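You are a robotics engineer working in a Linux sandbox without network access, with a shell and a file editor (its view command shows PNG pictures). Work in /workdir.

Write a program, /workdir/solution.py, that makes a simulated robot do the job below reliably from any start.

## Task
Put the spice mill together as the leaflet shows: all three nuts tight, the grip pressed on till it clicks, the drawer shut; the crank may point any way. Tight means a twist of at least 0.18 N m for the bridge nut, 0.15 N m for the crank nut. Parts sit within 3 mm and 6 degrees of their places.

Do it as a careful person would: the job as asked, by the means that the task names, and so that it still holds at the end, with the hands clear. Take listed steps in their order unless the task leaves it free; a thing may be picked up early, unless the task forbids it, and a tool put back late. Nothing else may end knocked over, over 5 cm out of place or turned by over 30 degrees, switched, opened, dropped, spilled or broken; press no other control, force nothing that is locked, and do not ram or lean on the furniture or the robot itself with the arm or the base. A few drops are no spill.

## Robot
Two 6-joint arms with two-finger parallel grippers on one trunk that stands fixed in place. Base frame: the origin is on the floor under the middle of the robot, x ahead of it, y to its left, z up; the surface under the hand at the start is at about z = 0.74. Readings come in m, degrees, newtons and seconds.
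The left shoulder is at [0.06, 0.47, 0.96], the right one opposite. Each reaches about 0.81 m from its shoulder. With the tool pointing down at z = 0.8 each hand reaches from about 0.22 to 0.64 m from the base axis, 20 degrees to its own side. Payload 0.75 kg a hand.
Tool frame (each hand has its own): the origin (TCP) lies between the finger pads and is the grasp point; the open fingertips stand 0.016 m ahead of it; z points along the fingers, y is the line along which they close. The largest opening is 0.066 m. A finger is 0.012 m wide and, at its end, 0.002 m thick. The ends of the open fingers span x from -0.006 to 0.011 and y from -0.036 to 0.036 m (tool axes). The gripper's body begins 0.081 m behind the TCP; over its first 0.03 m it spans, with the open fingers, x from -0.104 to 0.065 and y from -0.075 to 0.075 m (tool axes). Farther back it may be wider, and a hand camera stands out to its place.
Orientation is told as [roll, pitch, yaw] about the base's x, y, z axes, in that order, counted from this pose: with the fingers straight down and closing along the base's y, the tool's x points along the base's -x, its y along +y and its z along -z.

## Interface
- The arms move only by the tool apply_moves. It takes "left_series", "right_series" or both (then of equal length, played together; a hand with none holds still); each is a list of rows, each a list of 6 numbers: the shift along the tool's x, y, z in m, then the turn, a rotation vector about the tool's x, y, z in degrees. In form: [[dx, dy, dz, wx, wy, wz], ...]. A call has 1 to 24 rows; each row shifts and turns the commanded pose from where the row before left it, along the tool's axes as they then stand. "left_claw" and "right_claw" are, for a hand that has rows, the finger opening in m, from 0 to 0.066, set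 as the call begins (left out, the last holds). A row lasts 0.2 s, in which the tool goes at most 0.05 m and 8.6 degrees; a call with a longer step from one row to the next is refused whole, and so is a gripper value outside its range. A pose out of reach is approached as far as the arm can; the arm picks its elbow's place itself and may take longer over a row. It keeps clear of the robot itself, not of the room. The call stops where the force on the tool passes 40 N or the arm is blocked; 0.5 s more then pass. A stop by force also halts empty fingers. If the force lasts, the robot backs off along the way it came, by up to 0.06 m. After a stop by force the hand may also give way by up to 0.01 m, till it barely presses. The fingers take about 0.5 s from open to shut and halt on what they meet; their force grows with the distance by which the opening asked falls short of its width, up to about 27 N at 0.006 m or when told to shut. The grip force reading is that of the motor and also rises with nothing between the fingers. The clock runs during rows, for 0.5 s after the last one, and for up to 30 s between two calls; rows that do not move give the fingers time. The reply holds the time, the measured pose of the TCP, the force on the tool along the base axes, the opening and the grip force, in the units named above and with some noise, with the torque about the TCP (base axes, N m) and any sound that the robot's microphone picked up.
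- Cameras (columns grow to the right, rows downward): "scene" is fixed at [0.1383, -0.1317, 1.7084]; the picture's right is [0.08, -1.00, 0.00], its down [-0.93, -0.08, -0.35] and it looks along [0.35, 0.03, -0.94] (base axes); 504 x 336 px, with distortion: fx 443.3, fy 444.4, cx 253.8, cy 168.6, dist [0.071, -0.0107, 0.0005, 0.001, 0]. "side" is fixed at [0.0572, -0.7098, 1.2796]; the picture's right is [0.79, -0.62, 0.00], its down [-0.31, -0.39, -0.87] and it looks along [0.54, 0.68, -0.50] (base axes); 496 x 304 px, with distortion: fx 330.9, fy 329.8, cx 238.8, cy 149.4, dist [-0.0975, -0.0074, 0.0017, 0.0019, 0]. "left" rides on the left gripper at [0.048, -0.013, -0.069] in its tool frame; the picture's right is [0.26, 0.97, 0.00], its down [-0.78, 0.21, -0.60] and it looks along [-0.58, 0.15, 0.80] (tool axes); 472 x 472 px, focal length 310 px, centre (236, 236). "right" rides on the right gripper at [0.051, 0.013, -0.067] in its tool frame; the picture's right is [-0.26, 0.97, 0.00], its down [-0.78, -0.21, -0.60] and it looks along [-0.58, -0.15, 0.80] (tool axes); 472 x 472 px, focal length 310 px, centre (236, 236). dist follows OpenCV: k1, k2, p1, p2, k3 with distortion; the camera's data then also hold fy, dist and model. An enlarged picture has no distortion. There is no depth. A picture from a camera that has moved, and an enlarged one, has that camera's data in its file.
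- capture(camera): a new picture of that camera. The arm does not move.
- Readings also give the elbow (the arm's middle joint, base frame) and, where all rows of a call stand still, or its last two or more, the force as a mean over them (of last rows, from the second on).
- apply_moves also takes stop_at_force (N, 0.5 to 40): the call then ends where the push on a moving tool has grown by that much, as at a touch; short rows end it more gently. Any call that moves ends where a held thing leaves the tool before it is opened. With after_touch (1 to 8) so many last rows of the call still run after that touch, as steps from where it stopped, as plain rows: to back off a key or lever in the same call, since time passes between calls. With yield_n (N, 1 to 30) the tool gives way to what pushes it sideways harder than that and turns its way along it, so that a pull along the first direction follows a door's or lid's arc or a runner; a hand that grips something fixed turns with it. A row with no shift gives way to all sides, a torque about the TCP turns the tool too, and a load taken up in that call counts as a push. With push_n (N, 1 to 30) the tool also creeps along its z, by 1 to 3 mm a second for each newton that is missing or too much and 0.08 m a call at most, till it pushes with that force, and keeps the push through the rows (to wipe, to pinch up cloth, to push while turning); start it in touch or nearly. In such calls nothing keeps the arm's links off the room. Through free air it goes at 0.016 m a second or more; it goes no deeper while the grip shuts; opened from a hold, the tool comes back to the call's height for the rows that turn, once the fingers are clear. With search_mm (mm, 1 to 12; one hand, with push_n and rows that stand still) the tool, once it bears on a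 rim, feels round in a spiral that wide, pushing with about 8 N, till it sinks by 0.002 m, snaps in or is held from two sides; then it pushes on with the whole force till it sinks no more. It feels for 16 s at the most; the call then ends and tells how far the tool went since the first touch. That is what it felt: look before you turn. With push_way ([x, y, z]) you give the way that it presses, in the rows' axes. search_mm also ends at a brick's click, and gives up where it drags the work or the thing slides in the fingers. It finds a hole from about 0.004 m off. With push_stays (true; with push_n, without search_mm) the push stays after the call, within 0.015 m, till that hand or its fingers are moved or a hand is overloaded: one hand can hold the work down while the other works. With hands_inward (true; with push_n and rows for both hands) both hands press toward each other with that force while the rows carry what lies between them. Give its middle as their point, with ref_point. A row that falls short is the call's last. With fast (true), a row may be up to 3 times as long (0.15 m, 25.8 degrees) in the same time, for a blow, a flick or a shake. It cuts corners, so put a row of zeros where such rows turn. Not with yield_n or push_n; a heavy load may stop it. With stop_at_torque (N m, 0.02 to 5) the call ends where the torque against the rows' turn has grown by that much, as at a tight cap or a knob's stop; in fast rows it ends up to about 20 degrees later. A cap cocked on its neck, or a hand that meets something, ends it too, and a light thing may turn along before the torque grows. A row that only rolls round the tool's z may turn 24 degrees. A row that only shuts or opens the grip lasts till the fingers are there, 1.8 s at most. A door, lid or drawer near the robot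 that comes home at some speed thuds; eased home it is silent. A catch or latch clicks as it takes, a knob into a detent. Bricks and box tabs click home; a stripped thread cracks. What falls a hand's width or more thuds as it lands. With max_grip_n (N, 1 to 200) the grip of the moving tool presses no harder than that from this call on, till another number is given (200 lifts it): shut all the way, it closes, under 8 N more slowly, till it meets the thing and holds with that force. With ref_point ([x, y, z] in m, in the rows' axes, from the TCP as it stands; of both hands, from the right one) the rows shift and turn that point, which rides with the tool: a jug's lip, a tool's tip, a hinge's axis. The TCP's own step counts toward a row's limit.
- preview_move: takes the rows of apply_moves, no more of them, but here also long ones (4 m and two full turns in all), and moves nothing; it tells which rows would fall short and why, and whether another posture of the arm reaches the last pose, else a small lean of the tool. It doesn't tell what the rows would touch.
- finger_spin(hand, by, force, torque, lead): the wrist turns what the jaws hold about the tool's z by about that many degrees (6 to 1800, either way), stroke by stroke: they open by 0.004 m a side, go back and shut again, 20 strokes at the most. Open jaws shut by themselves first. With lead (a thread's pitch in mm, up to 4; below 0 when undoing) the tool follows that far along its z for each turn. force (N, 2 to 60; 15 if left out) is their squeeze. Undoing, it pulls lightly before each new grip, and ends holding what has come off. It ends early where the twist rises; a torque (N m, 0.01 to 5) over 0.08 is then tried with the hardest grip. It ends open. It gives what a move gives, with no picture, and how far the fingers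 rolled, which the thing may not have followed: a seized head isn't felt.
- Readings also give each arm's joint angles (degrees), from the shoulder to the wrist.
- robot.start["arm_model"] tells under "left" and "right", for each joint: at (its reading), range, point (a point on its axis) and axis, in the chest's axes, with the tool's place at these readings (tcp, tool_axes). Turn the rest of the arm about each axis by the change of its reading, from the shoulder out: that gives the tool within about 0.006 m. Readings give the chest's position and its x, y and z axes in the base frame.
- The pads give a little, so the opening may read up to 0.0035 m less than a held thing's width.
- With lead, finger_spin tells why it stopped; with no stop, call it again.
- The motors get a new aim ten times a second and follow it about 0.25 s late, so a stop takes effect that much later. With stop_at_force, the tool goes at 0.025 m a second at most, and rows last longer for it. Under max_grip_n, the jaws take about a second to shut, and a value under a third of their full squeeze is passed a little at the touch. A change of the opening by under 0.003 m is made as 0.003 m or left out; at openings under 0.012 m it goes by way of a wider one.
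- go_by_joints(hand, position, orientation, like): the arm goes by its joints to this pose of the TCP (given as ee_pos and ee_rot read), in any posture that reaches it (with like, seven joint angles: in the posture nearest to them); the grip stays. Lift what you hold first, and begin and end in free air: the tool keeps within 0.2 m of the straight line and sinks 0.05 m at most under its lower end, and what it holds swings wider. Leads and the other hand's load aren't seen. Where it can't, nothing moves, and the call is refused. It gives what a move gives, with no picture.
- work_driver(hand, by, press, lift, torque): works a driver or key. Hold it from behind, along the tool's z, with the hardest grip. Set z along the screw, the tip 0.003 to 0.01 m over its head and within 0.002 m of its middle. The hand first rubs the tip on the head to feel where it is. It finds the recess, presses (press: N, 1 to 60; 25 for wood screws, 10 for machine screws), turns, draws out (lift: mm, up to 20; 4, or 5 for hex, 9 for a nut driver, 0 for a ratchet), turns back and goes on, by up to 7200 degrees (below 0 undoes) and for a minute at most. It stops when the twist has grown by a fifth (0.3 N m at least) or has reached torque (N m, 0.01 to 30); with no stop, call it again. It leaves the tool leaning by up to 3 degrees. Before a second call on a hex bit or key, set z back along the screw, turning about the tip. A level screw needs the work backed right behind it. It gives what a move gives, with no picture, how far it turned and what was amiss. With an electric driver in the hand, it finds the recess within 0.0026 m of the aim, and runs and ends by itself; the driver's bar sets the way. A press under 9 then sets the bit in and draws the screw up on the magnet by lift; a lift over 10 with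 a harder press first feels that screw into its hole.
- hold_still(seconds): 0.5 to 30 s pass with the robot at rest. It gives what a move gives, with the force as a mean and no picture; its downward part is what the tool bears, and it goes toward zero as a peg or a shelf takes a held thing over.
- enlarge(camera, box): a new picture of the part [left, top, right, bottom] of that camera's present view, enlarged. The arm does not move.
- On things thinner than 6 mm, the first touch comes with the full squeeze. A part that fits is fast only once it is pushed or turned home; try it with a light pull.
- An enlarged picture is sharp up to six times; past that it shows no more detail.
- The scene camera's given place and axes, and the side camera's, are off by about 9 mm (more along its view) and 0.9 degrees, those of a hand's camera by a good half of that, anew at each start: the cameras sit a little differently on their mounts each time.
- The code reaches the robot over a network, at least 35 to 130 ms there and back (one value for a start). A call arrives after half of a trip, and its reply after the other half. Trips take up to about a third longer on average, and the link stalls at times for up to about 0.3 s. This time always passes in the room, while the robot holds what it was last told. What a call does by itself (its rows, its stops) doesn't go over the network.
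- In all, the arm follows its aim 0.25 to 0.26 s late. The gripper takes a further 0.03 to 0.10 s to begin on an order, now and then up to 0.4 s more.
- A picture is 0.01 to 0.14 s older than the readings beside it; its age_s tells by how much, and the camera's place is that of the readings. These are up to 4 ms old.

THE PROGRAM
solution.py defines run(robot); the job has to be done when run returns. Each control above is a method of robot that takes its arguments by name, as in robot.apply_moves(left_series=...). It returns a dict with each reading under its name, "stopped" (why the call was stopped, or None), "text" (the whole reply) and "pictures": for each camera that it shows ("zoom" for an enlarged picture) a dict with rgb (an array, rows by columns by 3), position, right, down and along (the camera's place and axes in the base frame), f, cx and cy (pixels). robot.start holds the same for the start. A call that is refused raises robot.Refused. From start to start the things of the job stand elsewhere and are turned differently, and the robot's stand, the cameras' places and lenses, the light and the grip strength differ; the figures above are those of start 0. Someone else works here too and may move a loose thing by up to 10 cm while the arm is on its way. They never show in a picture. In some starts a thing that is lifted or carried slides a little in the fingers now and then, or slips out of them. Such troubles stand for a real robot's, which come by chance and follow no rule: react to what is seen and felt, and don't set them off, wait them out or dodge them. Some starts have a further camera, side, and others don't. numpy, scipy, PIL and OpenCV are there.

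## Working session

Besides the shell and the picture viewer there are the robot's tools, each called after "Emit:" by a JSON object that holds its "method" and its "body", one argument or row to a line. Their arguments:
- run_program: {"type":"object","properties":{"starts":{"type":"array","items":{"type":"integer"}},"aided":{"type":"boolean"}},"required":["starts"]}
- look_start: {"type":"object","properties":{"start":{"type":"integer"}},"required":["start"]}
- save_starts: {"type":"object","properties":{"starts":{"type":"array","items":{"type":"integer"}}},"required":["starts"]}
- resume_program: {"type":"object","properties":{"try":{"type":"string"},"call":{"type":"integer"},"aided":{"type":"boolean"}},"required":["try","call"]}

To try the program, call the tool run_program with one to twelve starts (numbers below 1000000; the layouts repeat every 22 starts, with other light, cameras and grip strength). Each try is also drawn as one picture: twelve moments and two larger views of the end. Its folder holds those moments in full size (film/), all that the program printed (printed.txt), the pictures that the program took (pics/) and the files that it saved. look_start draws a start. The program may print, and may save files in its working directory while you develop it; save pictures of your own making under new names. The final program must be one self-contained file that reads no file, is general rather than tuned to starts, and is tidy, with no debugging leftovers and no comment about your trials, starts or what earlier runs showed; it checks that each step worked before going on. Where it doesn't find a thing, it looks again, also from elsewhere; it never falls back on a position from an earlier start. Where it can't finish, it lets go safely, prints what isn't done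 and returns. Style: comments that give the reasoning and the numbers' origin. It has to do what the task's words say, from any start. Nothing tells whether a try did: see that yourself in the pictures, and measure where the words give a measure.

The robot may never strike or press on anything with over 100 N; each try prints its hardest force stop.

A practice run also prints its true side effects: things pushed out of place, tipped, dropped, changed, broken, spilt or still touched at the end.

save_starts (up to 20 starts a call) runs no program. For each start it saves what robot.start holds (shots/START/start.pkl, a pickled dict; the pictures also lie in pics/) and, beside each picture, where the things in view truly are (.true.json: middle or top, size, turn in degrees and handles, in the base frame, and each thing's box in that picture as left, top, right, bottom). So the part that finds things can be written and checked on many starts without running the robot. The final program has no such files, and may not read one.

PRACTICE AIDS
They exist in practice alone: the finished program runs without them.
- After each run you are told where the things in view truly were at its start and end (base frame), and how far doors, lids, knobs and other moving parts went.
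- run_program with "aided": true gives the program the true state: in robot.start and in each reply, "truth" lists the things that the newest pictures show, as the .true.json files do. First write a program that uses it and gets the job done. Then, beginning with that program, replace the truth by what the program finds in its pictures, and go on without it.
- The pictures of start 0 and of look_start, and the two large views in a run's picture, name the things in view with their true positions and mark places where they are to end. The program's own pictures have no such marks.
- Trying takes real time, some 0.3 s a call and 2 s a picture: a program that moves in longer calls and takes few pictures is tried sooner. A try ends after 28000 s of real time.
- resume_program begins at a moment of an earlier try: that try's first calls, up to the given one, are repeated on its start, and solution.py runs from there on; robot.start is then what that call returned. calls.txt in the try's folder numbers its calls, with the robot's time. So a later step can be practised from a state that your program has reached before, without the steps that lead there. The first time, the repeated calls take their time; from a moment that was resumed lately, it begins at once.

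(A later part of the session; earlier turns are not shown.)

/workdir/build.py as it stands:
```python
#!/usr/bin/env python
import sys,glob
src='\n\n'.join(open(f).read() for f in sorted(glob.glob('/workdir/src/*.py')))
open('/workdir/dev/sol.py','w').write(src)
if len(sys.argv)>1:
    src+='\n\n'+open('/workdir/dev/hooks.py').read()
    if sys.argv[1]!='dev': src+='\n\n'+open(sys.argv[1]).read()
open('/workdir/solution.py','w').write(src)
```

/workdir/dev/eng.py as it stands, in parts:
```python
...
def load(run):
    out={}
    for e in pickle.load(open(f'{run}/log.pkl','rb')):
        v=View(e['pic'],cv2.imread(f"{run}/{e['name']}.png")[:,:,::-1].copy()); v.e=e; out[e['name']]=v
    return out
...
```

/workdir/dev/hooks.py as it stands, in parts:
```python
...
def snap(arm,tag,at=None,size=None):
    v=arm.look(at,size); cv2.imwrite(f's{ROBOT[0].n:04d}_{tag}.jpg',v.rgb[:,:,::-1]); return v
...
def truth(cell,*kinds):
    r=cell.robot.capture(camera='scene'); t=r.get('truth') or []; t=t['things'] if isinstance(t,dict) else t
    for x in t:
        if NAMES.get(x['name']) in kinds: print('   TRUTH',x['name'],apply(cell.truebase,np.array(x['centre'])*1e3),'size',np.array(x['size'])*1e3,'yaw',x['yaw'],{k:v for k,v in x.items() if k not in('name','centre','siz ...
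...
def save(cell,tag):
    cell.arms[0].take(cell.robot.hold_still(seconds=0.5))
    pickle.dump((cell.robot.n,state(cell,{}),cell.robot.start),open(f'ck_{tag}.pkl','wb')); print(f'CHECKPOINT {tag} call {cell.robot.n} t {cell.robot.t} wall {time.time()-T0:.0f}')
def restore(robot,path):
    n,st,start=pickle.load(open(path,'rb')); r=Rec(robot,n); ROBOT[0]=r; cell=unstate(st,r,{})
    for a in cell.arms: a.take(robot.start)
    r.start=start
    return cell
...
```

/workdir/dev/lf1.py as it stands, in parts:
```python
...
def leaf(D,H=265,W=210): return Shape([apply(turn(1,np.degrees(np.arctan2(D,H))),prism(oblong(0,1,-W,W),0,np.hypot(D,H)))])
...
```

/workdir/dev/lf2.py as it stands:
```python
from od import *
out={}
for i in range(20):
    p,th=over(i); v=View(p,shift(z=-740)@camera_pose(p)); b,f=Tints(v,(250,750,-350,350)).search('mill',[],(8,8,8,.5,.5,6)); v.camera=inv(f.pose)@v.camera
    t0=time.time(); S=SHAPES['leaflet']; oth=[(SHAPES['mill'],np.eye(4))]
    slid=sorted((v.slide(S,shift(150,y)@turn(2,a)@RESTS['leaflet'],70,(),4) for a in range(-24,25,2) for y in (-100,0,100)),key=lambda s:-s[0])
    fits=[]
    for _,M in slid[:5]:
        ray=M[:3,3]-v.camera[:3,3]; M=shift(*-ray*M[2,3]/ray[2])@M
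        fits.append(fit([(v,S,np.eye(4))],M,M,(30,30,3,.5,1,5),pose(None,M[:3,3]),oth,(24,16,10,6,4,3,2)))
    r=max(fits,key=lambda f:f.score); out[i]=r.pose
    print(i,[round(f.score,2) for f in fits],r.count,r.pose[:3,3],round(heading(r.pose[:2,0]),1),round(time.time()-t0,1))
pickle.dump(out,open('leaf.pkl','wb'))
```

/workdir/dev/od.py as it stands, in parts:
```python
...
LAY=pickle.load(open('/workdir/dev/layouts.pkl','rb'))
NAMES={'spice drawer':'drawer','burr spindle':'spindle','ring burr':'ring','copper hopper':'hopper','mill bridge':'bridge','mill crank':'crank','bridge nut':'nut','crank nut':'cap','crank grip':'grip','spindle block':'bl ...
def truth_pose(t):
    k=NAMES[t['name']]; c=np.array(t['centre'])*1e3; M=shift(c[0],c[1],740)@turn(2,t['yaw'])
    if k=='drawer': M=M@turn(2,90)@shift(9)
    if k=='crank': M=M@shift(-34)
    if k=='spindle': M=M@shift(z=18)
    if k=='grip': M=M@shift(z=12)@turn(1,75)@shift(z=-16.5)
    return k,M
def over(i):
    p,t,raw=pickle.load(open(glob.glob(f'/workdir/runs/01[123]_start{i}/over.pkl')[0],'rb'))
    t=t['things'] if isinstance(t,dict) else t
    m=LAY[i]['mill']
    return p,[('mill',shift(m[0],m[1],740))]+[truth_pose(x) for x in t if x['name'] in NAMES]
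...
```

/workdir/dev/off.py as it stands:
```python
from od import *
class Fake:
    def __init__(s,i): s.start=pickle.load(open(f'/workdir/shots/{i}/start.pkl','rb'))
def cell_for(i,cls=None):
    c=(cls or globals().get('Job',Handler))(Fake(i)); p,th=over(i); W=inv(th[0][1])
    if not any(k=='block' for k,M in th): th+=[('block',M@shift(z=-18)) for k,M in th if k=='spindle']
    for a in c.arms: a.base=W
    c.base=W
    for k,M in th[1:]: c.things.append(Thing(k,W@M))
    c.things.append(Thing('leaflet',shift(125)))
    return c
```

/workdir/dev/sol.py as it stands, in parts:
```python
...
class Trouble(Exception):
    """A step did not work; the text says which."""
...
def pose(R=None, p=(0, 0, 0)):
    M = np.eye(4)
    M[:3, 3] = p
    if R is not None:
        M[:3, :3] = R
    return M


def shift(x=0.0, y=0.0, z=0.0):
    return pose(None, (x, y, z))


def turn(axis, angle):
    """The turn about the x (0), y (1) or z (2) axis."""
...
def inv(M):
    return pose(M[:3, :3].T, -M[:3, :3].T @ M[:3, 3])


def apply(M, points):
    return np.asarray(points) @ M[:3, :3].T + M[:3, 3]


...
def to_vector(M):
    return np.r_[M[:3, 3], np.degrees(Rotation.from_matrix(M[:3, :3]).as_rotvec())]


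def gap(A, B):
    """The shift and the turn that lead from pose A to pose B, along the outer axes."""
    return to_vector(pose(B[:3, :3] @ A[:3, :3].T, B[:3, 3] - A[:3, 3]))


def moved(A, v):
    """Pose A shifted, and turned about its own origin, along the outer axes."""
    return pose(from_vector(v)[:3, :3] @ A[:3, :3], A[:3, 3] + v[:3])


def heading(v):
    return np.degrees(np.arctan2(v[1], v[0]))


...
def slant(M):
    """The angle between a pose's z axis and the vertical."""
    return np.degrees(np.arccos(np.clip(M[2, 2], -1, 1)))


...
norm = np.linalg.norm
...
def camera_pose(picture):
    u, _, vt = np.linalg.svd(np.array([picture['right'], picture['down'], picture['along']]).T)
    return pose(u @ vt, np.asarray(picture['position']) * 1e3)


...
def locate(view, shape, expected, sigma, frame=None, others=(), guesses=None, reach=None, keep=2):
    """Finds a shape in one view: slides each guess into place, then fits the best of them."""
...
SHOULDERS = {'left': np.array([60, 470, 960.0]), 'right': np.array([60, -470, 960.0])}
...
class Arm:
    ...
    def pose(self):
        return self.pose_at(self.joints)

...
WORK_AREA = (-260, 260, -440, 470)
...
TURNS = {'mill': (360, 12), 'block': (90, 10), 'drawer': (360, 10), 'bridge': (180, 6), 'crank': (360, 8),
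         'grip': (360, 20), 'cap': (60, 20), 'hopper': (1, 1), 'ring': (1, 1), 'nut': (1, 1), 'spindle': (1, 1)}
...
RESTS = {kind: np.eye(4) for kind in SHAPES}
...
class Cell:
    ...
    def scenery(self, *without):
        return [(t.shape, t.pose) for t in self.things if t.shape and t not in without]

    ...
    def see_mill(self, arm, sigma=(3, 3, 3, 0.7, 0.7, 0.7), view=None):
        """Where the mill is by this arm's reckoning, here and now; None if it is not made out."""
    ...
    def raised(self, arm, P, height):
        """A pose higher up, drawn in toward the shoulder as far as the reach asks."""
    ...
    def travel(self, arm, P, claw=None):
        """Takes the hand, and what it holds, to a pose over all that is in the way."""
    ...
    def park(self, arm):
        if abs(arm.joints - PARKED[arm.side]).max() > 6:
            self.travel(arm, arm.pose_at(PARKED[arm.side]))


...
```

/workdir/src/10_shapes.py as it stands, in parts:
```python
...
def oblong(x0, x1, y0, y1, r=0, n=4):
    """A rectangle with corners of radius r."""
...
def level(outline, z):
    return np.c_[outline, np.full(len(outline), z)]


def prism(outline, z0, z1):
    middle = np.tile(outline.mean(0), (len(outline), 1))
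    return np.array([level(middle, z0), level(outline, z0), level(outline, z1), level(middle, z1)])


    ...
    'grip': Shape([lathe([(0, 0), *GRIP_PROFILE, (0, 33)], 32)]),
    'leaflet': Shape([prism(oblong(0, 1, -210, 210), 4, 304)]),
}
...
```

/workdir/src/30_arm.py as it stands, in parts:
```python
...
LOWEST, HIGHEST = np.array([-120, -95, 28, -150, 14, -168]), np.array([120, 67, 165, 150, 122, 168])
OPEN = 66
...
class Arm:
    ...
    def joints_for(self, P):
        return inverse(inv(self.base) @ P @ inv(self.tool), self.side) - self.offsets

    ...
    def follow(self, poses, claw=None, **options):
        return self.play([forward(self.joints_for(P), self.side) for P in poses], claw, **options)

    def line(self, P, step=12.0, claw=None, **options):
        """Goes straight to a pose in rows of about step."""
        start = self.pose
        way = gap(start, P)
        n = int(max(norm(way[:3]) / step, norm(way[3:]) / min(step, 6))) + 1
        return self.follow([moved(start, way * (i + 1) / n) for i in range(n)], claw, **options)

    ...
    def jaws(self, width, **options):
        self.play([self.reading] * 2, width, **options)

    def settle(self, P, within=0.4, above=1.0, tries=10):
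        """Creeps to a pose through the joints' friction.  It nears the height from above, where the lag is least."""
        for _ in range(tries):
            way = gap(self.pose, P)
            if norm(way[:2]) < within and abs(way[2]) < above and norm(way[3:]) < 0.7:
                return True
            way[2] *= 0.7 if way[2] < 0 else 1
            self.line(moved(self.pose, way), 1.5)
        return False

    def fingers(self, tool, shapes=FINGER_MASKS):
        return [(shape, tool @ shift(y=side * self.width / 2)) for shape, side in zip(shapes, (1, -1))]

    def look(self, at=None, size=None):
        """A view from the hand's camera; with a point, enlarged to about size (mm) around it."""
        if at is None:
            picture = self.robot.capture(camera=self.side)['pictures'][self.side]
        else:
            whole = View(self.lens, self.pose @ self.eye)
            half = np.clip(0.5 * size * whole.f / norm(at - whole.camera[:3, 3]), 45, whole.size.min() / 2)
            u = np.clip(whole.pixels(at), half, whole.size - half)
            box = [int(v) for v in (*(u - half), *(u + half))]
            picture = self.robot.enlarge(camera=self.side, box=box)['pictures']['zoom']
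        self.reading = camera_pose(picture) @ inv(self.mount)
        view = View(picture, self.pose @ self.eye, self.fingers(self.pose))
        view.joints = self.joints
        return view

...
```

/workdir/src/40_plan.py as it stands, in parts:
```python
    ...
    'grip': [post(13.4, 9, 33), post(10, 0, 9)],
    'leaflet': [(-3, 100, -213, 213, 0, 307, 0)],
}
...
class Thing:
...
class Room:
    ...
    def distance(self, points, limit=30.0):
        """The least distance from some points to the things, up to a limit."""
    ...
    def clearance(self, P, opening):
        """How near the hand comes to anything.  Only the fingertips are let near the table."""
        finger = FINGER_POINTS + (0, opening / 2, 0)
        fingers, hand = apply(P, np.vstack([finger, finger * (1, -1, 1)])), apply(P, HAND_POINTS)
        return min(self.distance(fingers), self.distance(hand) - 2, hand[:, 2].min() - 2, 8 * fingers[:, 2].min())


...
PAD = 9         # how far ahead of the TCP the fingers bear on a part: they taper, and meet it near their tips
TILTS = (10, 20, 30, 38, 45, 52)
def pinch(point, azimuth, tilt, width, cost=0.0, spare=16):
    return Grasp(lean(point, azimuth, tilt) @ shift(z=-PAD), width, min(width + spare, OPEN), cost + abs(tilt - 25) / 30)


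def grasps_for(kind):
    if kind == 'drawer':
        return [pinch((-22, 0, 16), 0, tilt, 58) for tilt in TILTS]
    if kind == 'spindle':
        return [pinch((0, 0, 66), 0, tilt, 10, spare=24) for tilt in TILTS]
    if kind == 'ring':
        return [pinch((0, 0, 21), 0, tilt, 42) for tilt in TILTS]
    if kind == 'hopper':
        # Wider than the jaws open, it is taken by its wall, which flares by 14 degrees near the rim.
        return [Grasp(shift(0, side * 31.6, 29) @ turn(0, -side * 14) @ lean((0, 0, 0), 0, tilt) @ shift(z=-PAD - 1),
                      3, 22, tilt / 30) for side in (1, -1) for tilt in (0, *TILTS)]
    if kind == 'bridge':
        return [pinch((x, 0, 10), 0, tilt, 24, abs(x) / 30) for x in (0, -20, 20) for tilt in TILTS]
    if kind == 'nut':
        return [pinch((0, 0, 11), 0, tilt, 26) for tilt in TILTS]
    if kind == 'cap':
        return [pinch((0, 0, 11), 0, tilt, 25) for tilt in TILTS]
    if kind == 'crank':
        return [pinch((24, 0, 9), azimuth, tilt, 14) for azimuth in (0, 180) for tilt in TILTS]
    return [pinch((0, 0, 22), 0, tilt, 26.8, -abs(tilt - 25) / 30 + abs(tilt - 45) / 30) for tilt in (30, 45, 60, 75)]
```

```bash
cd /workdir; python - <<'E'
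s=open('src/10_shapes.py').read()
s=s.replace("prism(oblong(0, 1, -210, 210), 4, 304)","prism(oblong(0, 1, -210, 210), 9, 309)")
open('src/10_shapes.py','w').write(s)
s=open('src/40_plan.py').read()
s=s.replace("(-3, 100, -213, 213, 0, 307, 0)","(-3, 100, -213, 213, 0, 312, 0)")
s=s.replace("""        return [pinch((-22, 0, 16), 0, tilt, 58) for tilt in TILTS]""","""        return [pinch((-18, 0, 18), azimuth, tilt, 56) for azimuth in (0, 180) for tilt in TILTS]""")
s=s.replace("pinch((0, 0, 21), 0, tilt, 42)","pinch((0, 0, 21), 0, tilt, 42, spare=14)")
s=s.replace("[pinch((x, 0, 10), 0, tilt, 24, abs(x) / 30) for x in (0, -20, 20) for tilt in TILTS]","[pinch((x, 0, 12), 0, tilt, 24, (x / 25) ** 2) for x in (0, -14, -28, -40) for tilt in TILTS]")
open('src/40_plan.py','w').write(s)
s=open('src/30_arm.py').read()
s=s.replace("""    def settle(self, P, within=0.4, above=1.0, tries=10):
        \"\"\"Creeps to a pose through the joints' friction.  It nears the height from above, where the lag is least.\"\"\"
        for _ in range(tries):
            way = gap(self.pose, P)
            if norm(way[:2]) < within and abs(way[2]) < above and norm(way[3:]) < 0.7:
                return True
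            way[2] *= 0.7 if way[2] < 0 else 1
            self.line(moved(self.pose, way), 1.5)
        return False
""","""    def settle(self, P, within=0.6, above=1.5, below=1.5, tries=8):
        \"\"\"Creeps to a pose through the joints' friction.  It nears the height from above, where the lag is least.\"\"\"
        for _ in range(tries):
            way = gap(self.pose, P)
            if -above < way[2] < below:
                if norm(way[:2]) < within and norm(way[3:]) < 0.7:
                    break
                way[2] = 0
            way[2] *= 0.7 if way[2] < 0 else 1.3
            self.line(moved(self.pose, way), 2)
""")
s=s.replace("""        self.reading = camera_pose(picture) @ inv(self.mount)
""","""        self.reading = camera_pose(picture) @ inv(self.mount)
        if self.held:
            self.held[0].pose = self.pose @ self.held[1]
""")
open('src/30_arm.py','w').write(s)
E
cat > src/70_handle.py <<'E'
# ---------------------------------------------------------------------------------------------------------------
# Choosing grasps, picking a part up and setting it down
# ---------------------------------------------------------------------------------------------------------------

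APPROACH = 55       # the hand comes in along its fingers from this far, where its camera sees all of a part


class Hold:
    """An arm and a grasp that can take or leave a part at a pose, and how awkward that is."""

    def __init__(self, cost, arm, grasp, M):
        self.cost, self.arm, self.grasp, self.pose = cost, arm, grasp, M


def spins(kind):
    """The turns about a part's own axis that leave it as it is."""
    return range(0, 360, {'drawer': 360, 'crank': 360, 'bridge': 180, 'cap': 60}.get(kind, 10))


def easiest(arm, grasp, room, opening, options):
    """The least awkward of some options (the part's pose, the tool's path), by joint margins and clearance."""
    rated = []
    for M, path in options:
        q = arm.joints_for(path[0])
        if (q > LOWEST).all() and (q < HIGHEST).all():
            margin = min(arm.margin(P) for P in path)
            if margin > -2:
                rated.append((max(0, 1 - margin / 12) + (abs(q[3]) + abs(q[5])) / 300, M, path))
    best = Hold(np.inf, arm, grasp, None)
    for cost, M, path in sorted(rated, key=lambda r: r[0]):
        crowding = 0
        for P in path:
            if cost + crowding < best.cost:
                clear = room.clearance(P, opening)
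                crowding = max(crowding, 2 * max(0, 1 - clear / 12) ** 2 if clear > 2.5 else np.inf)
        if cost + crowding < best.cost:
            best = Hold(cost + crowding, arm, grasp, M)
    return best


def hold_on_table(arm, grasp, kind, M, room):
    options = []
    for spin in spins(kind):
        P = M @ turn(2, spin) @ grasp.pose
        # A lying part is taken with the jaws about level.
        if abs(P[2, 1]) < (0.1 if slant(M) > 45 else 0.3) and P[2, 2] < -0.3:
            options.append((M @ turn(2, spin), [P, P @ shift(z=-18), P @ shift(z=-APPROACH), shift(z=25) @ P]))
    return easiest(arm, grasp, room, grasp.opening, options)


def hold_on_mill(arm, grasp, goals, way_out, room):
    """The part comes to one of its goals against way_out, a shift; the hand leaves along its fingers."""
    options = [(goal, [goal @ grasp.pose, goal @ grasp.pose @ shift(z=-25),
                       *(shift(*np.multiply(way_out, k)) @ goal @ grasp.pose for k in (0.25, 0.5, 1))]) for goal in goals]
    return easiest(arm, grasp, room, min(grasp.width + 8, OPEN), options)


class Handler(Cell):
    def plan(self, thing, goals, way_out):
        """The legs (a hold to take, a hold to leave) that bring a part to a goal: one, or two by way of the table."""
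        room, kind = self.room(thing), thing.kind
        ways = [(arm, grasp) for arm in self.arms for grasp in grasps_for(kind)]
        takes = [hold_on_table(arm, grasp, kind, thing.pose, room) for arm, grasp in ways]
        leaves = [hold_on_mill(arm, grasp, goals, way_out, room) for arm, grasp in ways]

        def cost(leg):
            return leg[0].cost + leg[1].cost + leg[0].grasp.cost

        best = [min(zip(takes, leaves), key=cost)]
        takes, leaves = (sorted((h for h in holds if h.cost < np.inf), key=lambda h: h.cost + h.grasp.cost)[:4]
                         for holds in (takes, leaves))
        if not takes or not leaves:
            raise Trouble(f'no hand can {"fit" if takes else "take"} the {kind}')
        # A second leg takes a minute and is one more chance to slip, so it has to be clearly easier.
        limit = cost(best[0]) - 2
        if kind != 'spindle' and limit > sum(h.cost + h.grasp.cost for h in (takes[0], leaves[0])):
            for M in self.free_places(thing, takes[0].arm, leaves[0].arm):
                first = min(((h, hold_on_table(h.arm, h.grasp, kind, M, room)) for h in takes), key=cost)
                if cost(first) < limit:
                    second = min(((hold_on_table(h.arm, h.grasp, kind, M, room), h) for h in leaves), key=cost)
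                    if cost(first) + cost(second) < limit:
                        best, limit = [first, second], cost(first) + cost(second) - 0.3
        if cost(best[0]) == np.inf:
            raise Trouble(f'no way was found to bring the {kind} to the mill')
        return best

    def free_places(self, thing, *arms):
        """Poses on free parts of the mat, those first that the arms reach best."""
        room, middle = self.room(thing), apply(RESTS[thing.kind], thing.shape.middle)
        spots = [np.array([x, y, 5.0]) for x in range(WORK_AREA[0] + 70, 60, 30) for y in range(-300, 301, 30)]
        spots = [p for p in spots if room.distance(p[None], 99) > thing.shape.radius + 22]
        spots.sort(key=lambda p: max(abs(norm((p - arm.shoulder)[:2]) - 450) for arm in arms))
        headings = range(0, TURNS[thing.kind][0], 20)
        return [shift(*p[:2]) @ turn(2, a) @ shift(*-middle[:2]) @ RESTS[thing.kind] for p in spots[:8] for a in headings]

    def see_lying(self, arm, thing, spread):
        view = arm.look(thing.middle, 2.2 * thing.shape.radius + 4 * spread)
        sigma = (spread, spread, 1.5, 0.5, 0.5, spread if TURNS[thing.kind][0] > 1 else 0.1)
        found = locate(view, thing.shape, thing.pose, sigma, others=self.scenery(thing))
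        if found.score < 0.3:
            raise Trouble(f'the {thing.kind} is not where it was')
        thing.pose = found.pose

    def see_held(self, arm, spread=1.0):
        """Measures how the part sits in the fingers."""
        thing, held = arm.held
        view = arm.look(apply(arm.pose @ held, thing.shape.middle), 2.3 * thing.shape.radius)
        tool = arm.pose
        # Between the pads it can slide, and turn about the line along which they close, far more than otherwise.
        found = locate(view, thing.shape, tool @ held, np.array([2, 0.7, 2, 2, 5, 2]) * spread, tool @ shift(z=PAD),
                       self.scenery(thing))
        arm.held = thing, inv(tool) @ found.pose
        return found

    def pick(self, thing, hold):
        arm, grasp = hold.arm, hold.grasp
        for other in self.arms:
            if other is not arm:
                self.park(other)
        thing.pose = hold.pose
        self.travel(arm, shift(z=12) @ thing.pose @ grasp.pose @ shift(z=-APPROACH), OPEN)
        arm.line(thing.pose @ grasp.pose @ shift(z=-APPROACH))
        self.see_lying(arm, thing, 6)
        arm.line(thing.pose @ grasp.pose @ shift(z=-28), 8)
        self.see_lying(arm, thing, 1.5)
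        P = thing.pose @ grasp.pose
        arm.settle(P @ shift(z=-22), 1.2, 3, 5)
        arm.line(P @ shift(z=-9), 3, grasp.opening)
        arm.settle(P, 0.8, 1, 2)
        print('before', gap(P, arm.pose))
        arm.jaws(0, max_grip_n=200)
        print('width', arm.width, gap(P, arm.pose))
        arm.held = thing, inv(arm.pose) @ thing.pose
        self.lift(arm, 30)
        self.see_held(arm)

    def lift(self, arm, height):
        """Goes straight up.  The shoulder's friction first swallows some 15 mm, so it goes in stages and steers."""
        start = arm.pose
        for _ in range(int(height / 10) + 4):
            left = height - (arm.pose - start)[2, 3]
            if left < 4:
                break
            arm.line(shift(z=height - left + 14) @ start, 4)

    def lower(self, arm, P, free=0.0, axis=None):
        """Lowers the hand to a pose, steering down to the height free above it.  Gives the height left and the lag.

        The arm gives 1 mm for about 0.35 N, so what it lags behind the rows tells how hard it bears on something.
        Where it is held up by a rim it feels round in spirals, also turning a little about an upright axis.
        """
        lag, width = 0.0, 3.0
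        while True:
            start = arm.pose
            way = gap(start, P)
            left = -way[2]
            if left < 1.2 or width > 7 or (lag > 9 and left < 3):
                return left, lag
            if lag > 9:
                a = np.arange(1, 25) * np.pi / 4
                r = width * np.minimum(a / 12, np.minimum(1, (a[-1] - a) / 2))
                about = start if axis is None else axis
                about, twist = shift(*about[:3, 3]), r * np.sin(a / 3) * (0 if axis is None else 0.5)
                arm.follow([shift(x, y) @ about @ turn(2, t) @ inv(about) @ start
                            for x, y, t in zip(r * np.cos(a), r * np.sin(a), twist)])
                sunk = (start - arm.pose)[2, 3]
                lag, width = lag - sunk - 2.5, 3.0 if sunk > 3 else width + 1.5
                print('    wiggle', gap(P, arm.pose), round(lag, 1), arm.force)
                continue
            way *= 1 if left > free and lag < 5 else 0
            way[2] = -min(4, left + 0.5)
            arm.line(moved(start, way), 1.5)
            lag = max(lag - way[2] - (start - arm.pose)[2, 3], 0)
            print('    sink', gap(P, arm.pose), round(lag, 1), arm.force)

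    def let_go(self, arm, opening, lag=0.0):
        thing, held = arm.held
        if lag > 4:
            arm.line(shift(z=lag - 2) @ arm.pose, 4)
        thing.pose, arm.held = arm.pose @ held, None
        arm.jaws(opening)
        arm.line(shift(z=8) @ arm.pose @ shift(z=-45), 6)

    def set_down(self, hold):
        arm = hold.arm
        thing = arm.held[0]
        self.travel(arm, shift(z=40) @ hold.pose @ inv(arm.held[1]))
        arm.line(shift(z=18) @ hold.pose @ inv(arm.held[1]), 6)
        self.see_held(arm)
        _, lag = self.lower(arm, hold.pose @ inv(arm.held[1]))
        self.let_go(arm, hold.grasp.opening, lag)
        thing.pose = shift(*(thing.pose - hold.pose)[:2, 3]) @ hold.pose

    def fetch(self, thing, goals, way_out):
        """Gets a part into a hand that can bring it to one of its goals; gives the hold for that."""
        legs = self.plan(thing, goals, way_out)
        print('PLAN', thing.kind, [(a.arm.side, round(a.cost, 1), round(b.cost, 1), to_vector(a.grasp.pose)[:3], round(180 - slant(a.grasp.pose)), to_vector(b.pose)) for a, b in legs])
        if len(legs) > 1:
            self.pick(thing, legs[0][0])
            self.set_down(legs[0][1])
        take, leave = legs[-1]
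        if len(legs) > 1:
            take.pose = shift(*(thing.pose - legs[0][1].pose)[:2, 3]) @ take.pose
        self.pick(thing, take)
        return leave
E
./build.py dev; cd dev; sed -i "s/c.things.append(Thing('leaflet',shift(125)))/M=pickle.load(open('\/workdir\/dev\/leaf.pkl','rb'))[i]; c.things.append(Thing('leaflet',shift(-3,0,-4.3)@M))/" off.py
cat > pl0.py <<'E'
from off import *
SEATS=[('drawer',shift(-55,0,7.5),(-40,0,12)),('spindle',shift(z=58),30),('ring',shift(z=67),103),('hopper',shift(z=74),96),('bridge',shift(z=109)@turn(2,90),61),('nut',shift(0,48,122),20),('nut',shift(0,-48,122),20),('crank',shift(z=142),28),('cap',shift(z=153.5),20),('grip',None,24)]
for i in map(int,sys.argv[1:]) if sys.argv[1:] else range(20):
    c=cell_for(i); line=f'{i:2d} '; used=[]; t0=time.time()
    for k,seat,rise in SEATS:
        t=[t for t in c.things if t.kind==k and t not in used][0]; line+=f'|{k[:3]} '
        if k=='grip': seat=crank@shift(70,0,9.5)
        goals=[seat@turn(2,a) for a in (spins(k) if k!='crank' else range(0,360,20))]
        try:
            legs=c.plan(t,goals,rise if k=='drawer' else (0,0,rise)); seat=legs[-1][1].pose
            for a,b in legs: line+=f'{a.arm.side[0].upper()}{180-slant(a.grasp.pose):.0f}:{a.cost:.1f},{b.cost:.1f}'
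        except Trouble as e: line+='XX'+str(e)[7:15]
        t.pose=seat if k!='drawer' else shift(-6,0,7.5); used.append(t)
        if k=='crank': crank=seat
    print(line,f'{time.time()-t0:.0f}s',flush=True)
E
(python pl0.py 0 1 2 3 4 5 6 7 8 9 > /tmp/a.txt 2>&1 &  python pl0.py 10 11 12 13 14 15 16 17 18 19 > /tmp/b.txt 2>&1; wait); cat /tmp/a.txt /tmp/b.txt
```

```text
 0 |dra L20:0.4,0.4R20:0.0,0.4|spi R30:0.0,0.0|rin R30:1.3,1.0|hop R14:0.1,0.5|bri R10:0.1,0.9|nut R20:0.0,0.9|nut R20:0.2,0.9|cra R10:0.7,0.0|cap R20:0.5,0.6|gri R30:0.6,0.0 13s
 1 |dra L20:0.5,0.4|spi L20:0.0,0.0|rin L20:0.3,0.8|hop L14:0.1,0.6|bri L20:0.2,1.0|nut R38:0.6,1.1|nut R20:0.2,0.8|cra XX can tak|cap L20:0.1,0.6|gri XX can tak 11s
 2 |dra L20:0.3,0.4R38:0.5,0.6|spi L52:0.4,1.1|rin R30:0.0,1.5|hop L14:0.1,0.1R24:0.1,0.9|bri R45:1.6,1.5|nut R45:0.6,1.3|nut R38:0.9,1.1|cra R20:2.0,0.0|cap R30:0.4,0.7|gri R30:0.5,0.0 9s
 3 |dra XXwas foun|spi R30:0.0,0.0|rin R30:0.4,1.0|hop R14:0.3,0.7|bri R30:0.9,1.9|nut R38:0.6,1.1|nut R20:0.2,0.9|cra R10:0.7,0.5|cap R20:0.2,0.7|gri R45:0.4,0.4 6s
 4 |dra R30:0.5,0.9|spi L45:0.4,0.2|rin L52:0.6,1.6|hop L40:0.4,1.1|bri XX can tak|nut R10:0.0,0.0L38:0.5,1.1|nut R30:0.4,1.0|cra XXwas foun|cap R38:0.6,1.0|gri R60:0.4,0.7 10s
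 5 |dra R30:1.0,1.2|spi L30:0.0,0.0|rin L30:0.6,0.9|hop L17:0.2,0.9|bri R45:0.7,1.9|nut L20:0.3,0.9|nut R30:0.5,0.9|cra L20:1.5,0.0|cap R38:0.6,1.1|gri XX can tak 6s
 6 |dra L10:0.7,0.3|spi L20:0.0,0.0|rin L20:0.0,0.7|hop L14:0.2,0.5|bri L30:0.0,1.2|nut L20:0.3,0.8|nut R20:0.3,0.8|cra R10:0.7,0.2|cap R20:0.1,0.5|gri L45:0.3,0.4 6s
 7 |dra L10:0.3,0.7|spi L30:0.3,0.0|rin L30:0.2,0.9|hop L17:0.2,0.9|bri L38:0.6,1.3|nut R20:0.0,0.0L20:0.0,0.9|nut R30:0.5,0.9|cra R10:0.6,0.3L20:1.5,0.0|cap L30:0.5,0.6|gri R45:0.4,0.0 10s
 8 |dra R30:0.1,1.3|spi L45:0.5,0.2|rin L52:0.6,1.6|hop L40:0.4,1.1|bri R20:0.0,0.3R52:1.7,2.3|nut R20:0.3,0.0L38:0.5,1.1|nut R30:0.6,1.0|cra XXwas foun|cap R38:0.6,1.0|gri R75:0.5,1.3 11s
 9 |dra L20:0.5,0.4|spi L20:0.0,0.0|rin L20:0.5,0.8|hop L14:0.1,0.6|bri R10:0.0,0.3L30:0.9,1.2|nut L30:0.6,1.0|nut L30:0.3,1.0|cra R10:0.6,0.2L20:1.5,0.0|cap R45:0.6,1.6|gri L45:0.6,0.4 9s
10 |dra L10:0.0,0.4R30:0.0,0.9|spi L45:0.3,0.2|rin R45:0.6,1.2|hop L40:0.5,1.1|bri XX can tak|nut L38:0.5,1.2|nut R30:0.4,1.1|cra XXwas foun|cap R38:0.6,1.0|gri R60:0.4,0.7 12s
11 |dra L20:0.4,0.5R30:0.1,0.5|spi R30:0.1,0.0|rin R20:0.0,0.8|hop L40:0.4,1.2|bri R10:0.1,0.2R30:0.6,1.2|nut R30:0.3,1.0|nut R10:0.2,0.8|cra R10:0.4,0.0|cap R20:0.3,0.6|gri XX can tak 18s
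12 |dra L20:0.5,0.4|spi L20:0.0,0.2|rin L30:0.6,0.9|hop L14:0.2,1.2|bri L30:0.2,1.5|nut R20:0.0,0.0L20:0.0,0.9|nut R30:0.5,0.9|cra L20:1.7,0.0|cap R38:0.8,1.1|gri XX can tak 6s
13 |dra R10:0.0,0.3|spi L52:0.4,1.9|rin L20:0.0,0.0R20:0.0,0.8|hop L14:0.1,0.1R14:0.1,0.6|bri R20:0.2,1.1|nut R20:0.2,1.0|nut R10:0.1,0.8|cra R10:1.0,0.0|cap R20:0.0,0.6|gri R45:0.4,0.5 9s
14 |dra L20:0.5,0.4|spi L20:0.0,0.0|rin L20:0.0,0.8|hop L14:0.1,0.6|bri R45:1.1,1.4|nut R10:0.0,0.0L20:0.0,0.9|nut R30:0.5,0.9|cra L10:0.5,0.0|cap R38:0.6,1.0|gri XX can tak 8s
15 |dra R30:0.3,0.9|spi L45:0.4,0.2|rin L52:0.6,1.6|hop L40:0.5,1.2|bri R10:0.5,0.2R52:1.7,2.4|nut R20:0.2,0.0L38:0.5,1.2|nut R30:0.4,1.1|cra XXwas foun|cap R38:0.4,1.1|gri XX can tak 7s
16 |dra R30:0.5,1.2|spi L30:0.0,0.0|rin L30:0.5,0.9|hop L14:0.1,1.0|bri R45:0.7,1.6|nut L20:0.4,0.9|nut R30:0.4,0.9|cra R10:0.4,0.6L20:1.1,0.0|cap R38:0.5,1.1|gri R30:1.8,0.3R45:0.2,0.0 7s
17 |dra L10:1.1,0.3|spi L20:0.1,0.0|rin L20:0.0,0.8|hop L14:0.2,0.6|bri R45:0.6,1.4|nut L30:0.0,1.0|nut R30:0.4,0.9|cra L10:0.2,0.3|cap R38:0.6,1.0|gri R45:0.5,0.0 5s
18 |dra L38:0.7,1.9|spi L45:0.5,0.2|rin L52:0.6,1.5|hop L40:0.4,1.0|bri R45:2.7,1.3|nut R20:0.5,0.0L38:0.5,1.1|nut R30:0.6,1.0|cra XXwas foun|cap R38:0.6,1.0|gri R45:1.4,0.2R60:0.1,0.7 20s
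19 |dra L10:0.1,0.3|spi L20:0.0,0.0|rin L10:0.3,0.5|hop L14:0.1,0.5|bri R20:1.5,1.0|nut R30:0.3,0.9|nut R20:0.6,0.8|cra R10:0.4,0.4|cap R20:0.4,0.5|gri R45:0.3,0.4 8s
```

```bash
cd /workdir/dev; cat > pl2.py <<'E'
from off import *
np.set_printoptions(precision=0)
for a in sys.argv[1:]:
    i,k=a.split(':'); c=cell_for(int(i)); order=['drawer','spindle','ring','hopper','bridge','nut','crank','cap','grip']
    c.things=[t for t in c.things if t.kind not in order[:order.index(k)]]
    t=[t for t in c.things if t.kind==k][0]; room=c.room(t); print(a,t.pose[:3,3],'head',round(heading(t.pose[:2,2 if k=='grip' else 0])),[(round(norm((t.pose[:3,3]-arm.shoulder)[:2])),round(heading(t.pose[:3,3]-arm.shoulder))) for arm in c.arms])
    rows=[]
    for arm in c.arms:
        for g in grasps_for(k):
            for s in spins(k):
                P=t.pose@turn(2,s)@g.pose
                if abs(P[2,1])<.3 and P[2,2]<-.3:
                    path=[P,P@shift(z=-18),P@shift(z=-55),shift(z=25)@P]; m=min(arm.margin(x) for x in path)
                    if m>-15: cl=[room.clearance(x,g.opening) for x in path]; rows.append((min(m,min(cl)-2.5),arm.side,round(180-slant(P)),round(heading(P[:2,2])),g.pose[:3,3],arm.joints_for(P),round(m),np.array(cl)))
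    for r in sorted(rows,key=lambda r:-r[0])[:3]: print('   ',*r[1:])
E
python pl2.py 3:drawer 4:bridge 10:bridge 1:crank 1:grip 5:grip 11:grip 12:grip 14:grip 15:grip
```

```text
3:drawer [-50. 419.   0.] head 97 [(505, -20), (902, 58)]
    left 20 -83 [-15.  -0.  26.] [-14.  43.  85. -26.  47.  85.] 24 [28. 28. 28. 28.]
    left 30 -83 [-14.  -0.  26.] [-11.  43.  89. -41.  46. 101.] 24 [28. 28. 28. 28.]
    left 10 -83 [-16.  -0.  27.] [-18.  44.  81. -12.  52.  72.] 23 [28. 28. 28. 28.]
4:bridge [  53. -180.    0.] head -85 [(884, -49), (638, 25)]
    right 38 95 [-46.   0.  19.] [ 10.  77.  22.  39.  79. -92.] -10 [22. 28. 28. 28.]
    right 30 95 [-44.   0.  20.] [ 12.  78.  19.  30.  81. -87.] -11 [24. 28. 28. 28.]
    right 38 95 [-34.   0.  19.] [ 11.  79.  20.  38.  80. -91.] -12 [22. 28. 28. 28.]
10:bridge [  76. -211.    0.] head -94 [(924, -49), (648, 22)]
    right 38 86 [-46.   0.  19.] [  7.  73.  32.  40.  72. -91.] -6 [22. 28. 28. 28.]
    right 45 86 [-46.   0.  18.] [  5.  73.  34.  47.  72. -96.] -6 [16. 28. 28. 28.]
    right 30 86 [-44.   0.  20.] [  9.  73.  27.  30.  74. -84.] -6 [24. 28. 28. 28.]
1:crank [  32. -120.    0.] head 174 [(722, -51), (593, 40)]
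    right 52 -6 [31. -0. 15.] [ 56.  52.  84. -77.  46. 122.] 15 [-1. 10. 17. 10.]
    right 45 -6 [30. -0. 15.] [ 54.  51.  82. -66.  42. 110.] 16 [-2. 10. 16. 10.]
    right 30 -6 [28. -0. 17.] [ 50.  50.  76. -38.  43.  82.] 17 [-2. 10. 17.  3.]
1:grip [ 85. -29.   8.] head 128 [(692, -43), (693, 43)]
    left 31 -66 [-6.  0. 28.] [ -38.   63.   48.  -21.   42. -159.] 4 [-26. -21.  -9. -13.]
    left 30 -52 [-6.  0. 28.] [ -41.   61.   51.   -9.   38. -163.] 5 [-32. -25. -13. -19.]
    left 46 -59 [-4.  0. 30.] [ -38.   57.   68.  -54.   19. -126.] 4 [-36. -30. -19. -20.]
5:grip [ 174. -185.    8.] head -153 [(903, -44), (723, 26)]
    right 46 34 [-4.  0. 30.] [ 24.  62.  57.  26.  17. 161.] -1 [ 8. 20. 28. 28.]
    right 46 20 [-4.  0. 30.] [  27.   62.   58.  -19.   16. -170.] -4 [ 8. 20. 28. 28.]
    right 45 27 [-4.  0. 30.] [ 25.  62.  58.   4.  16. 175.] -7 [13. 26. 28. 28.]
11:grip [-132.   -1.    8.] head -16 [(640, -57), (528, 49)]
    right 10 -107 [-9.  0. 24.] [49. 59. 51. -4. 79. 68.] 8 [ 5. 15. 28. 22.]
    right 0 165 [-9.  0. 24.] [47. 51. 66.  0. 62. 63.] 16 [ 4. 13. 28. 19.]
    right 10 75 [-9.  0. 24.] [45. 46. 78.  6. 48. 55.] 21 [ 4. 12. 28. 19.]
12:grip [112.  -4.   8.] head -159 [(735, -37), (767, 40)]
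14:grip [129. -60.   8.] head -34 [(715, -39), (739, 41)]
15:grip [  14. -255.    8.] head -7 [(921, -54), (575, 20)]
    right 10 84 [-9.  0. 24.] [16. 62. 45. 10. 70. 17.] 5 [21. 28. 28. 28.]
    right 0 175 [-9.  0. 24.] [19. 67. 34.  0. 79. 26.] 0 [28. 28. 28. 28.]
```

```bash
cd /workdir/dev; cat > lf3.py <<'E'
from od import *
np.set_printoptions(precision=0)
for i in range(20):
    p,th=over(i); m=np.array(LAY[i]['mill'][:2]); line=f'{i} mill {m}'
    for t in LAY[i]['things']:
        if t['name'] in NAMES:
            k,M=truth_pose(t); d=min([norm((M-N)[:2,3]) for kk,N in th if kk==k],default=-1)
            if d>2: line+=f' MOVED {k} {d:.0f}'
    g=[M for k,M in th if k=='grip'][0]; c=apply(g,[0,0,20.])
    print(line,'grip',c[:2],c[:2]-m,round(heading(g[:2,2])),[(round(norm((c-S)[:2])),round(heading(c-S))) for S in SHOULDERS.values()])
E
python lf3.py; python - <<'E'
import pickle,numpy as np
s=pickle.load(open('/workdir/shots/12/start.pkl','rb')); 
for j in s['arm_model']['left']['joints'] if 'joints' in s['arm_model']['left'] else [s['arm_model']['left']]: print(j)
E
```

```text
0 mill [ 485. -120.] grip [ 467. -332.] [ -18. -212.] 180 [(899, -63), (429, 19)]
1 mill [483.  29.] grip [557.  16.] [ 74. -14.] 128 [(673, -42), (695, 44)]
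2 mill [585. -70.] grip [ 475. -208.] [-111. -138.] -173 [(795, -59), (490, 32)]
3 mill [ 585. -122.] grip [ 401. -365.] [-184. -244.] -99 [(902, -68), (357, 17)]
4 mill [585. -19.] grip [ 394. -132.] [-191. -113.] 170 [(689, -61), (475, 45)]
5 mill [538.  29.] grip [ 694. -165.] [ 156. -194.] -153 [(897, -45), (704, 26)]
6 mill [436.  28.] grip [208.  -5.] [-228.  -33.] -165 [(497, -73), (488, 72)]
7 mill [536.  27.] grip [ 372. -246.] [-164. -273.] -90 [(781, -66), (384, 36)]
8 mill [586. -19.] grip [459. -64.] [-127.  -44.] 105 [(666, -53), (570, 46)]
9 mill [537.  80.] grip [289.  20.] [-248.  -60.] -125 [(505, -63), (541, 65)]
10 mill [586. -20.] grip [ 334. -235.] [-252. -216.] 150 [(757, -69), (361, 41)]
11 mill [537. -69.] grip [423. -75.] [-114.   -6.] -16 [(655, -56), (537, 47)]
12 mill [534.  29.] grip [628.  19.] [ 94. -11.] -159 [(725, -38), (749, 41)]
13 mill [ 537. -123.] grip [ 469. -293.] [ -68. -170.] 136 [(865, -62), (445, 23)]
14 mill [485.  79.] grip [631.   8.] [145. -71.] -34 [(734, -39), (745, 40)]
15 mill [587. -20.] grip [ 620. -277.] [  33. -258.] -7 [(934, -53), (593, 19)]
16 mill [532.  31.] grip [ 648. -143.] [ 115. -174.] 167 [(849, -46), (672, 29)]
17 mill [488.  78.] grip [ 449. -286.] [ -39. -365.] -114 [(850, -63), (430, 25)]
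18 mill [583. -16.] grip [460.  25.] [-123.   42.] -122 [(598, -48), (637, 51)]
19 mill [438.  31.] grip [ 525. -375.] [  88. -406.] -82 [(965, -61), (475, 11)]
{'at': [51.89, 16.18, 0.0, 72.04, 0.06, 92.73, 51.68], 'range': [[-175.0, 175.0], [-104.0, 70.0], [0.0, 0.0], [2.0, 178.0], [-175.0, 175.0], [-105.0, 126.0], [-175.0, 175.0]], 'point': [[0.06, 0.47, -0.0481], [0.06, 0.47, 0.0], [0.06, 0.47, 0.0], [0.1469, 0.3592, 0.2715], [0.2703, 0.2019, 0.2777], [0.332, 0.1233, 0.2808], [0.3308, 0.1246, 0.1761]], 'axis': [[0.0, 0.0, -1.0], [0.7868, 0.6172, 0.0], [0.0, 0.0, 0.0], [0.7868, 0.6172, 0.0], [-0.6169, 0.7864, -0.031], [0.7868, 0.6172, -0.001], [0.011, -0.0124, 0.9999]], 'slides': [False, False, False, False, False, False, False], 'tcp': [0.3299, 0.1258, 0.0811], 'tool_axes': [[-0.9999, 0.0027, 0.0102], [0.0029, 0.9999, 0.0124], [-0.0102, 0.0124, -0.9999]]}
```

```bash
cd /workdir
python - <<'E'
s=open('src/40_plan.py').read()
s=s.replace("""        return [pinch((24, 0, 9), azimuth, tilt, 14) for azimuth in (0, 180) for tilt in TILTS]
    return [pinch((0, 0, 22), 0, tilt, 26.8, -abs(tilt - 25) / 30 + abs(tilt - 45) / 30) for tilt in (30, 45, 60, 75)]""",
"""        return [pinch((x, 0, 10.5), azimuth, tilt, 14) for x, azimuth in ((20, 0), (26, 180)) for tilt in TILTS]
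    # The grip lies on its side, so the fingers come at it from any angle to its axis.
    return [pinch((0, 0, 21), 0, tilt, 26.8, abs(abs(tilt) - 55) / 60 - abs(tilt - 25) / 30 + 0.5 * (tilt < 0))
            for tilt in (-100, -85, -70, -55, -45, -35, -26, 40, 50, 60, 70, 80, 90, 100, 110, 120, 127)]""")
open('src/40_plan.py','w').write(s)
s=open('src/70_handle.py').read()
s=s.replace("def lower(self, arm, P, free=0.0, axis=None):","def lower(self, arm, P, free=0.0, axis=None, step=4.0):").replace("""            way[2] = -min(4, left + 0.5)
            arm.line(moved(start, way), 1.5)""","""            way[2] = -min(step if lag < 5 else 3, left + 0.5)
            arm.line(moved(start, way), step / 2.5)""")
open('src/70_handle.py','w').write(s)
E
cat > src/80_steps.py <<'E'
# ---------------------------------------------------------------------------------------------------------------
# The leaflet's steps
# ---------------------------------------------------------------------------------------------------------------

class Job(Handler):
    def align(self, arm, support):
        """How far the mill, or a part in it, is seen off its place by this arm's reckoning here and now."""
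        view = arm.look()
        mill = self.see_mill(arm, view=view)
        mill = np.eye(4) if mill is None else mill
        if support is self.mill:
            return mill
        at = mill @ support.pose
        sigma = (0.4, 0.4, 0.4, 0.6, 0.6, 0.1) if support.kind == 'spindle' else (1, 1, 0.5, 0.5, 0.5, 4)
        others = [(t.shape, t.pose if arm.held and t is arm.held[0] else mill @ t.pose) for t in self.things if t is not support]
        found = locate(view, support.shape, at, sigma, pose(None, at[:3, 3]), others, reach=4)
        return found.pose @ inv(support.pose) if found.score > 0.3 else mill

    def insert(self, hold, support, entries, depth, turning=False):
        """Lowers the held part onto its seat, down to depth above it; it can catch at the heights in entries."""
        arm, seen = hold.arm, np.eye(4)

        def tool(height):
            return seen @ shift(z=height) @ hold.pose @ inv(arm.held[1])

        self.travel(arm, self.raised(arm, tool(entries[0] + 8), 22))
        arm.line(tool(entries[0] + 18), 6)
        for entry in entries:
            self.lower(arm, tool(entry + 9), step=10)
            seen = self.align(arm, support)
            self.see_held(arm)
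            self.lower(arm, tool(entry + 5))
            arm.settle(tool(entry + 4), 0.5, 4, 4, 5)
        left, lag = self.lower(arm, tool(depth), entries[-1] - depth - 2, seen if turning else None)
        return left, lag, seen
E
cat > dev/x4.py <<'E'
def run(robot):
    c=restore(robot,'/workdir/runs/015_start9/ck_hopper.pkl'); c.__class__=Job
    get=lambda k:[t for t in c.things if t.kind==k][0]
    get('spindle').pose=shift(z=58); get('ring').pose=shift(z=58); get('hopper').pose=shift(z=74)
    c.things.append(Thing('leaflet',shift(-3,0,-4.3)@pickle.load(open('/workdir/dev/leaf.pkl','rb'))[9]))
    t=get('bridge'); seat=shift(z=108)@turn(2,90)
    hold=c.fetch(t,[shift(z=1)@seat@turn(2,a) for a in (0,180)],(0,0,61)); arm=hold.arm; hold.pose=shift(z=-1)@hold.pose
    save(c,'bridge_held')
    left,lag,seen=c.insert(hold,c.mill,(55.5,34,22),1.5,True); print('LEFT',left,lag)
    c.see_held(arm); print('part at',to_vector(inv(seen)@arm.pose@arm.held[1]))
    c.let_go(arm,34,lag); snap(arm,'bridge'); truth(c,'bridge','spindle'); t.pose=hold.pose
    save(c,'bridge')
    t=get('nut'); seat=shift(0,48,122)
    hold=c.fetch(t,[seat@turn(2,a) for a in spins('nut')],(0,0,20)); arm=hold.arm
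    left,lag,seen=c.insert(hold,c.mill,(8,),5); print('LEFT',left,lag)
    c.see_held(arm); print('part at',to_vector(inv(seen)@arm.pose@arm.held[1])); truth(c,'nut'); c.seen=seen
    save(c,'nut_on')
E
./build.py dev/x4.py
```

```text
(no output)
```

Emit:
{"method": "resume_program", "body": {
  "try": "015_start9",
  "call": 250,
  "aided": true
}}

```text
start 9: the program crashed; ended at 319 s after 5 calls; force stops 0; side effects: none; picture: runs/018_start9/film.png
truly, at the start (base frame, m): spice drawer middle [0.352, 0.106, 0.756], turned 100.0 degrees; burr spindle middle [0.499, 0.277, 0.805], turned -103.0 degrees; ring burr middle [0.298, 0.246, 0.753], turned -163.0 degrees; copper hopper middle [0.479, 0.4, 0.757], turned -138.0 degrees; mill bridge middle [0.352, -0.193, 0.747], turned 40.0 degrees; mill crank middle [0.503, -0.181, 0.752], turned 138.0 degrees; bridge nut middle [0.427, -0.095, 0.748], turned -69.0 degrees; bridge nut middle [0.268, -0.071, 0.748], turned 22.0 degrees; crank nut middle [0.507, -0.082, 0.749], turned -9.0 degrees; crank grip middle [0.291, 0.023, 0.752], turned -125.0 degrees; spindle block middle [0.499, 0.277, 0.749], turned -103.0 degrees
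truly, at the end (base frame, m): spice drawer middle [0.352, 0.106, 0.756], turned 100.0 degrees; burr spindle middle [0.537, 0.08, 0.845], turned -123.0 degrees; ring burr middle [0.536, 0.08, 0.811], turned -57.0 degrees; copper hopper middle [0.536, 0.08, 0.831], turned 159.0 degrees; mill bridge middle [0.347, -0.281, 0.747], turned 37.0 degrees; mill crank middle [0.503, -0.181, 0.752], turned 138.0 degrees; bridge nut middle [0.427, -0.095, 0.748], turned -69.0 degrees; bridge nut middle [0.268, -0.071, 0.748], turned 22.0 degrees; crank nut middle [0.507, -0.082, 0.749], turned -9.0 degrees; crank grip middle [0.291, 0.023, 0.752], turned -125.0 degrees; drip dish middle [0.337, 0.64, 0.748], turned -90.0 degrees; steel infuser middle [0.447, 0.61, 0.763], turned -90.0 degrees
PLAN bridge [('right', np.float64(0.0), np.float64(0.3), array([-1.56,  0.  , 20.86]), 10, array([-190., -240.,    0.,    0.,    0.,  100.])), ('left', np.float64(0.9), np.float64(1.2), array([-18.5 ,   0.  ,  19.79]), 30, array([  0.,   0., 109.,  -0.,  -0., -90.]))]
   see 255 bridge 0.00 n234 d [ 0.  0. -0.  0.  0. -0.]
Traceback (most recent call last):
  File "solution.py", line 1276, in run
    hold=c.fetch(t,[shift(z=1)@seat@turn(2,a) for a in (0,180)],(0,0,61)); arm=hold.arm; hold.pose=shift(z=-1)@hold.pose
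  File "solution.py", line 1137, in fetch
    self.pick(thing, legs[0][0])
    ~~~~~~~~~^^^^^^^^^^^^^^^^^^^
  File "solution.py", line 1061, in pick
    self.see_lying(arm, thing, 6)
    ~~~~~~~~~~~~~~^^^^^^^^^^^^^^^
  File "solution.py", line 1039, in see_lying
    raise Trouble(f'the {thing.kind} is not where it was')
<run_path>.Trouble: the bridge is not where it was
```

```bash
cd /workdir; d=$(ls -d runs/*start9|tail -1); cut -c1-250 $d/printed.txt
```

```text
PLAN bridge [('right', np.float64(0.0), np.float64(0.3), array([-1.56,  0.  , 20.86]), 10, array([-190., -240.,    0.,    0.,    0.,  100.])), ('left', np.float64(0.9), np.float64(1.2), array([-18.5 ,   0.  ,  19.79]), 30, array([  0.,   0., 109.,  -
   see 255 bridge 0.00 n234 d [ 0.  0. -0.  0.  0. -0.]
Traceback (most recent call last):
  File "solution.py", line 1276, in run
    hold=c.fetch(t,[shift(z=1)@seat@turn(2,a) for a in (0,180)],(0,0,61)); arm=hold.arm; hold.pose=shift(z=-1)@hold.pose
  File "solution.py", line 1137, in fetch
    self.pick(thing, legs[0][0])
    ~~~~~~~~~^^^^^^^^^^^^^^^^^^^
  File "solution.py", line 1061, in pick
    self.see_lying(arm, thing, 6)
    ~~~~~~~~~~~~~~^^^^^^^^^^^^^^^
  File "solution.py", line 1039, in see_lying
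    raise Trouble(f'the {thing.kind} is not where it was')
<run_path>.Trouble: the bridge is not where it was
```

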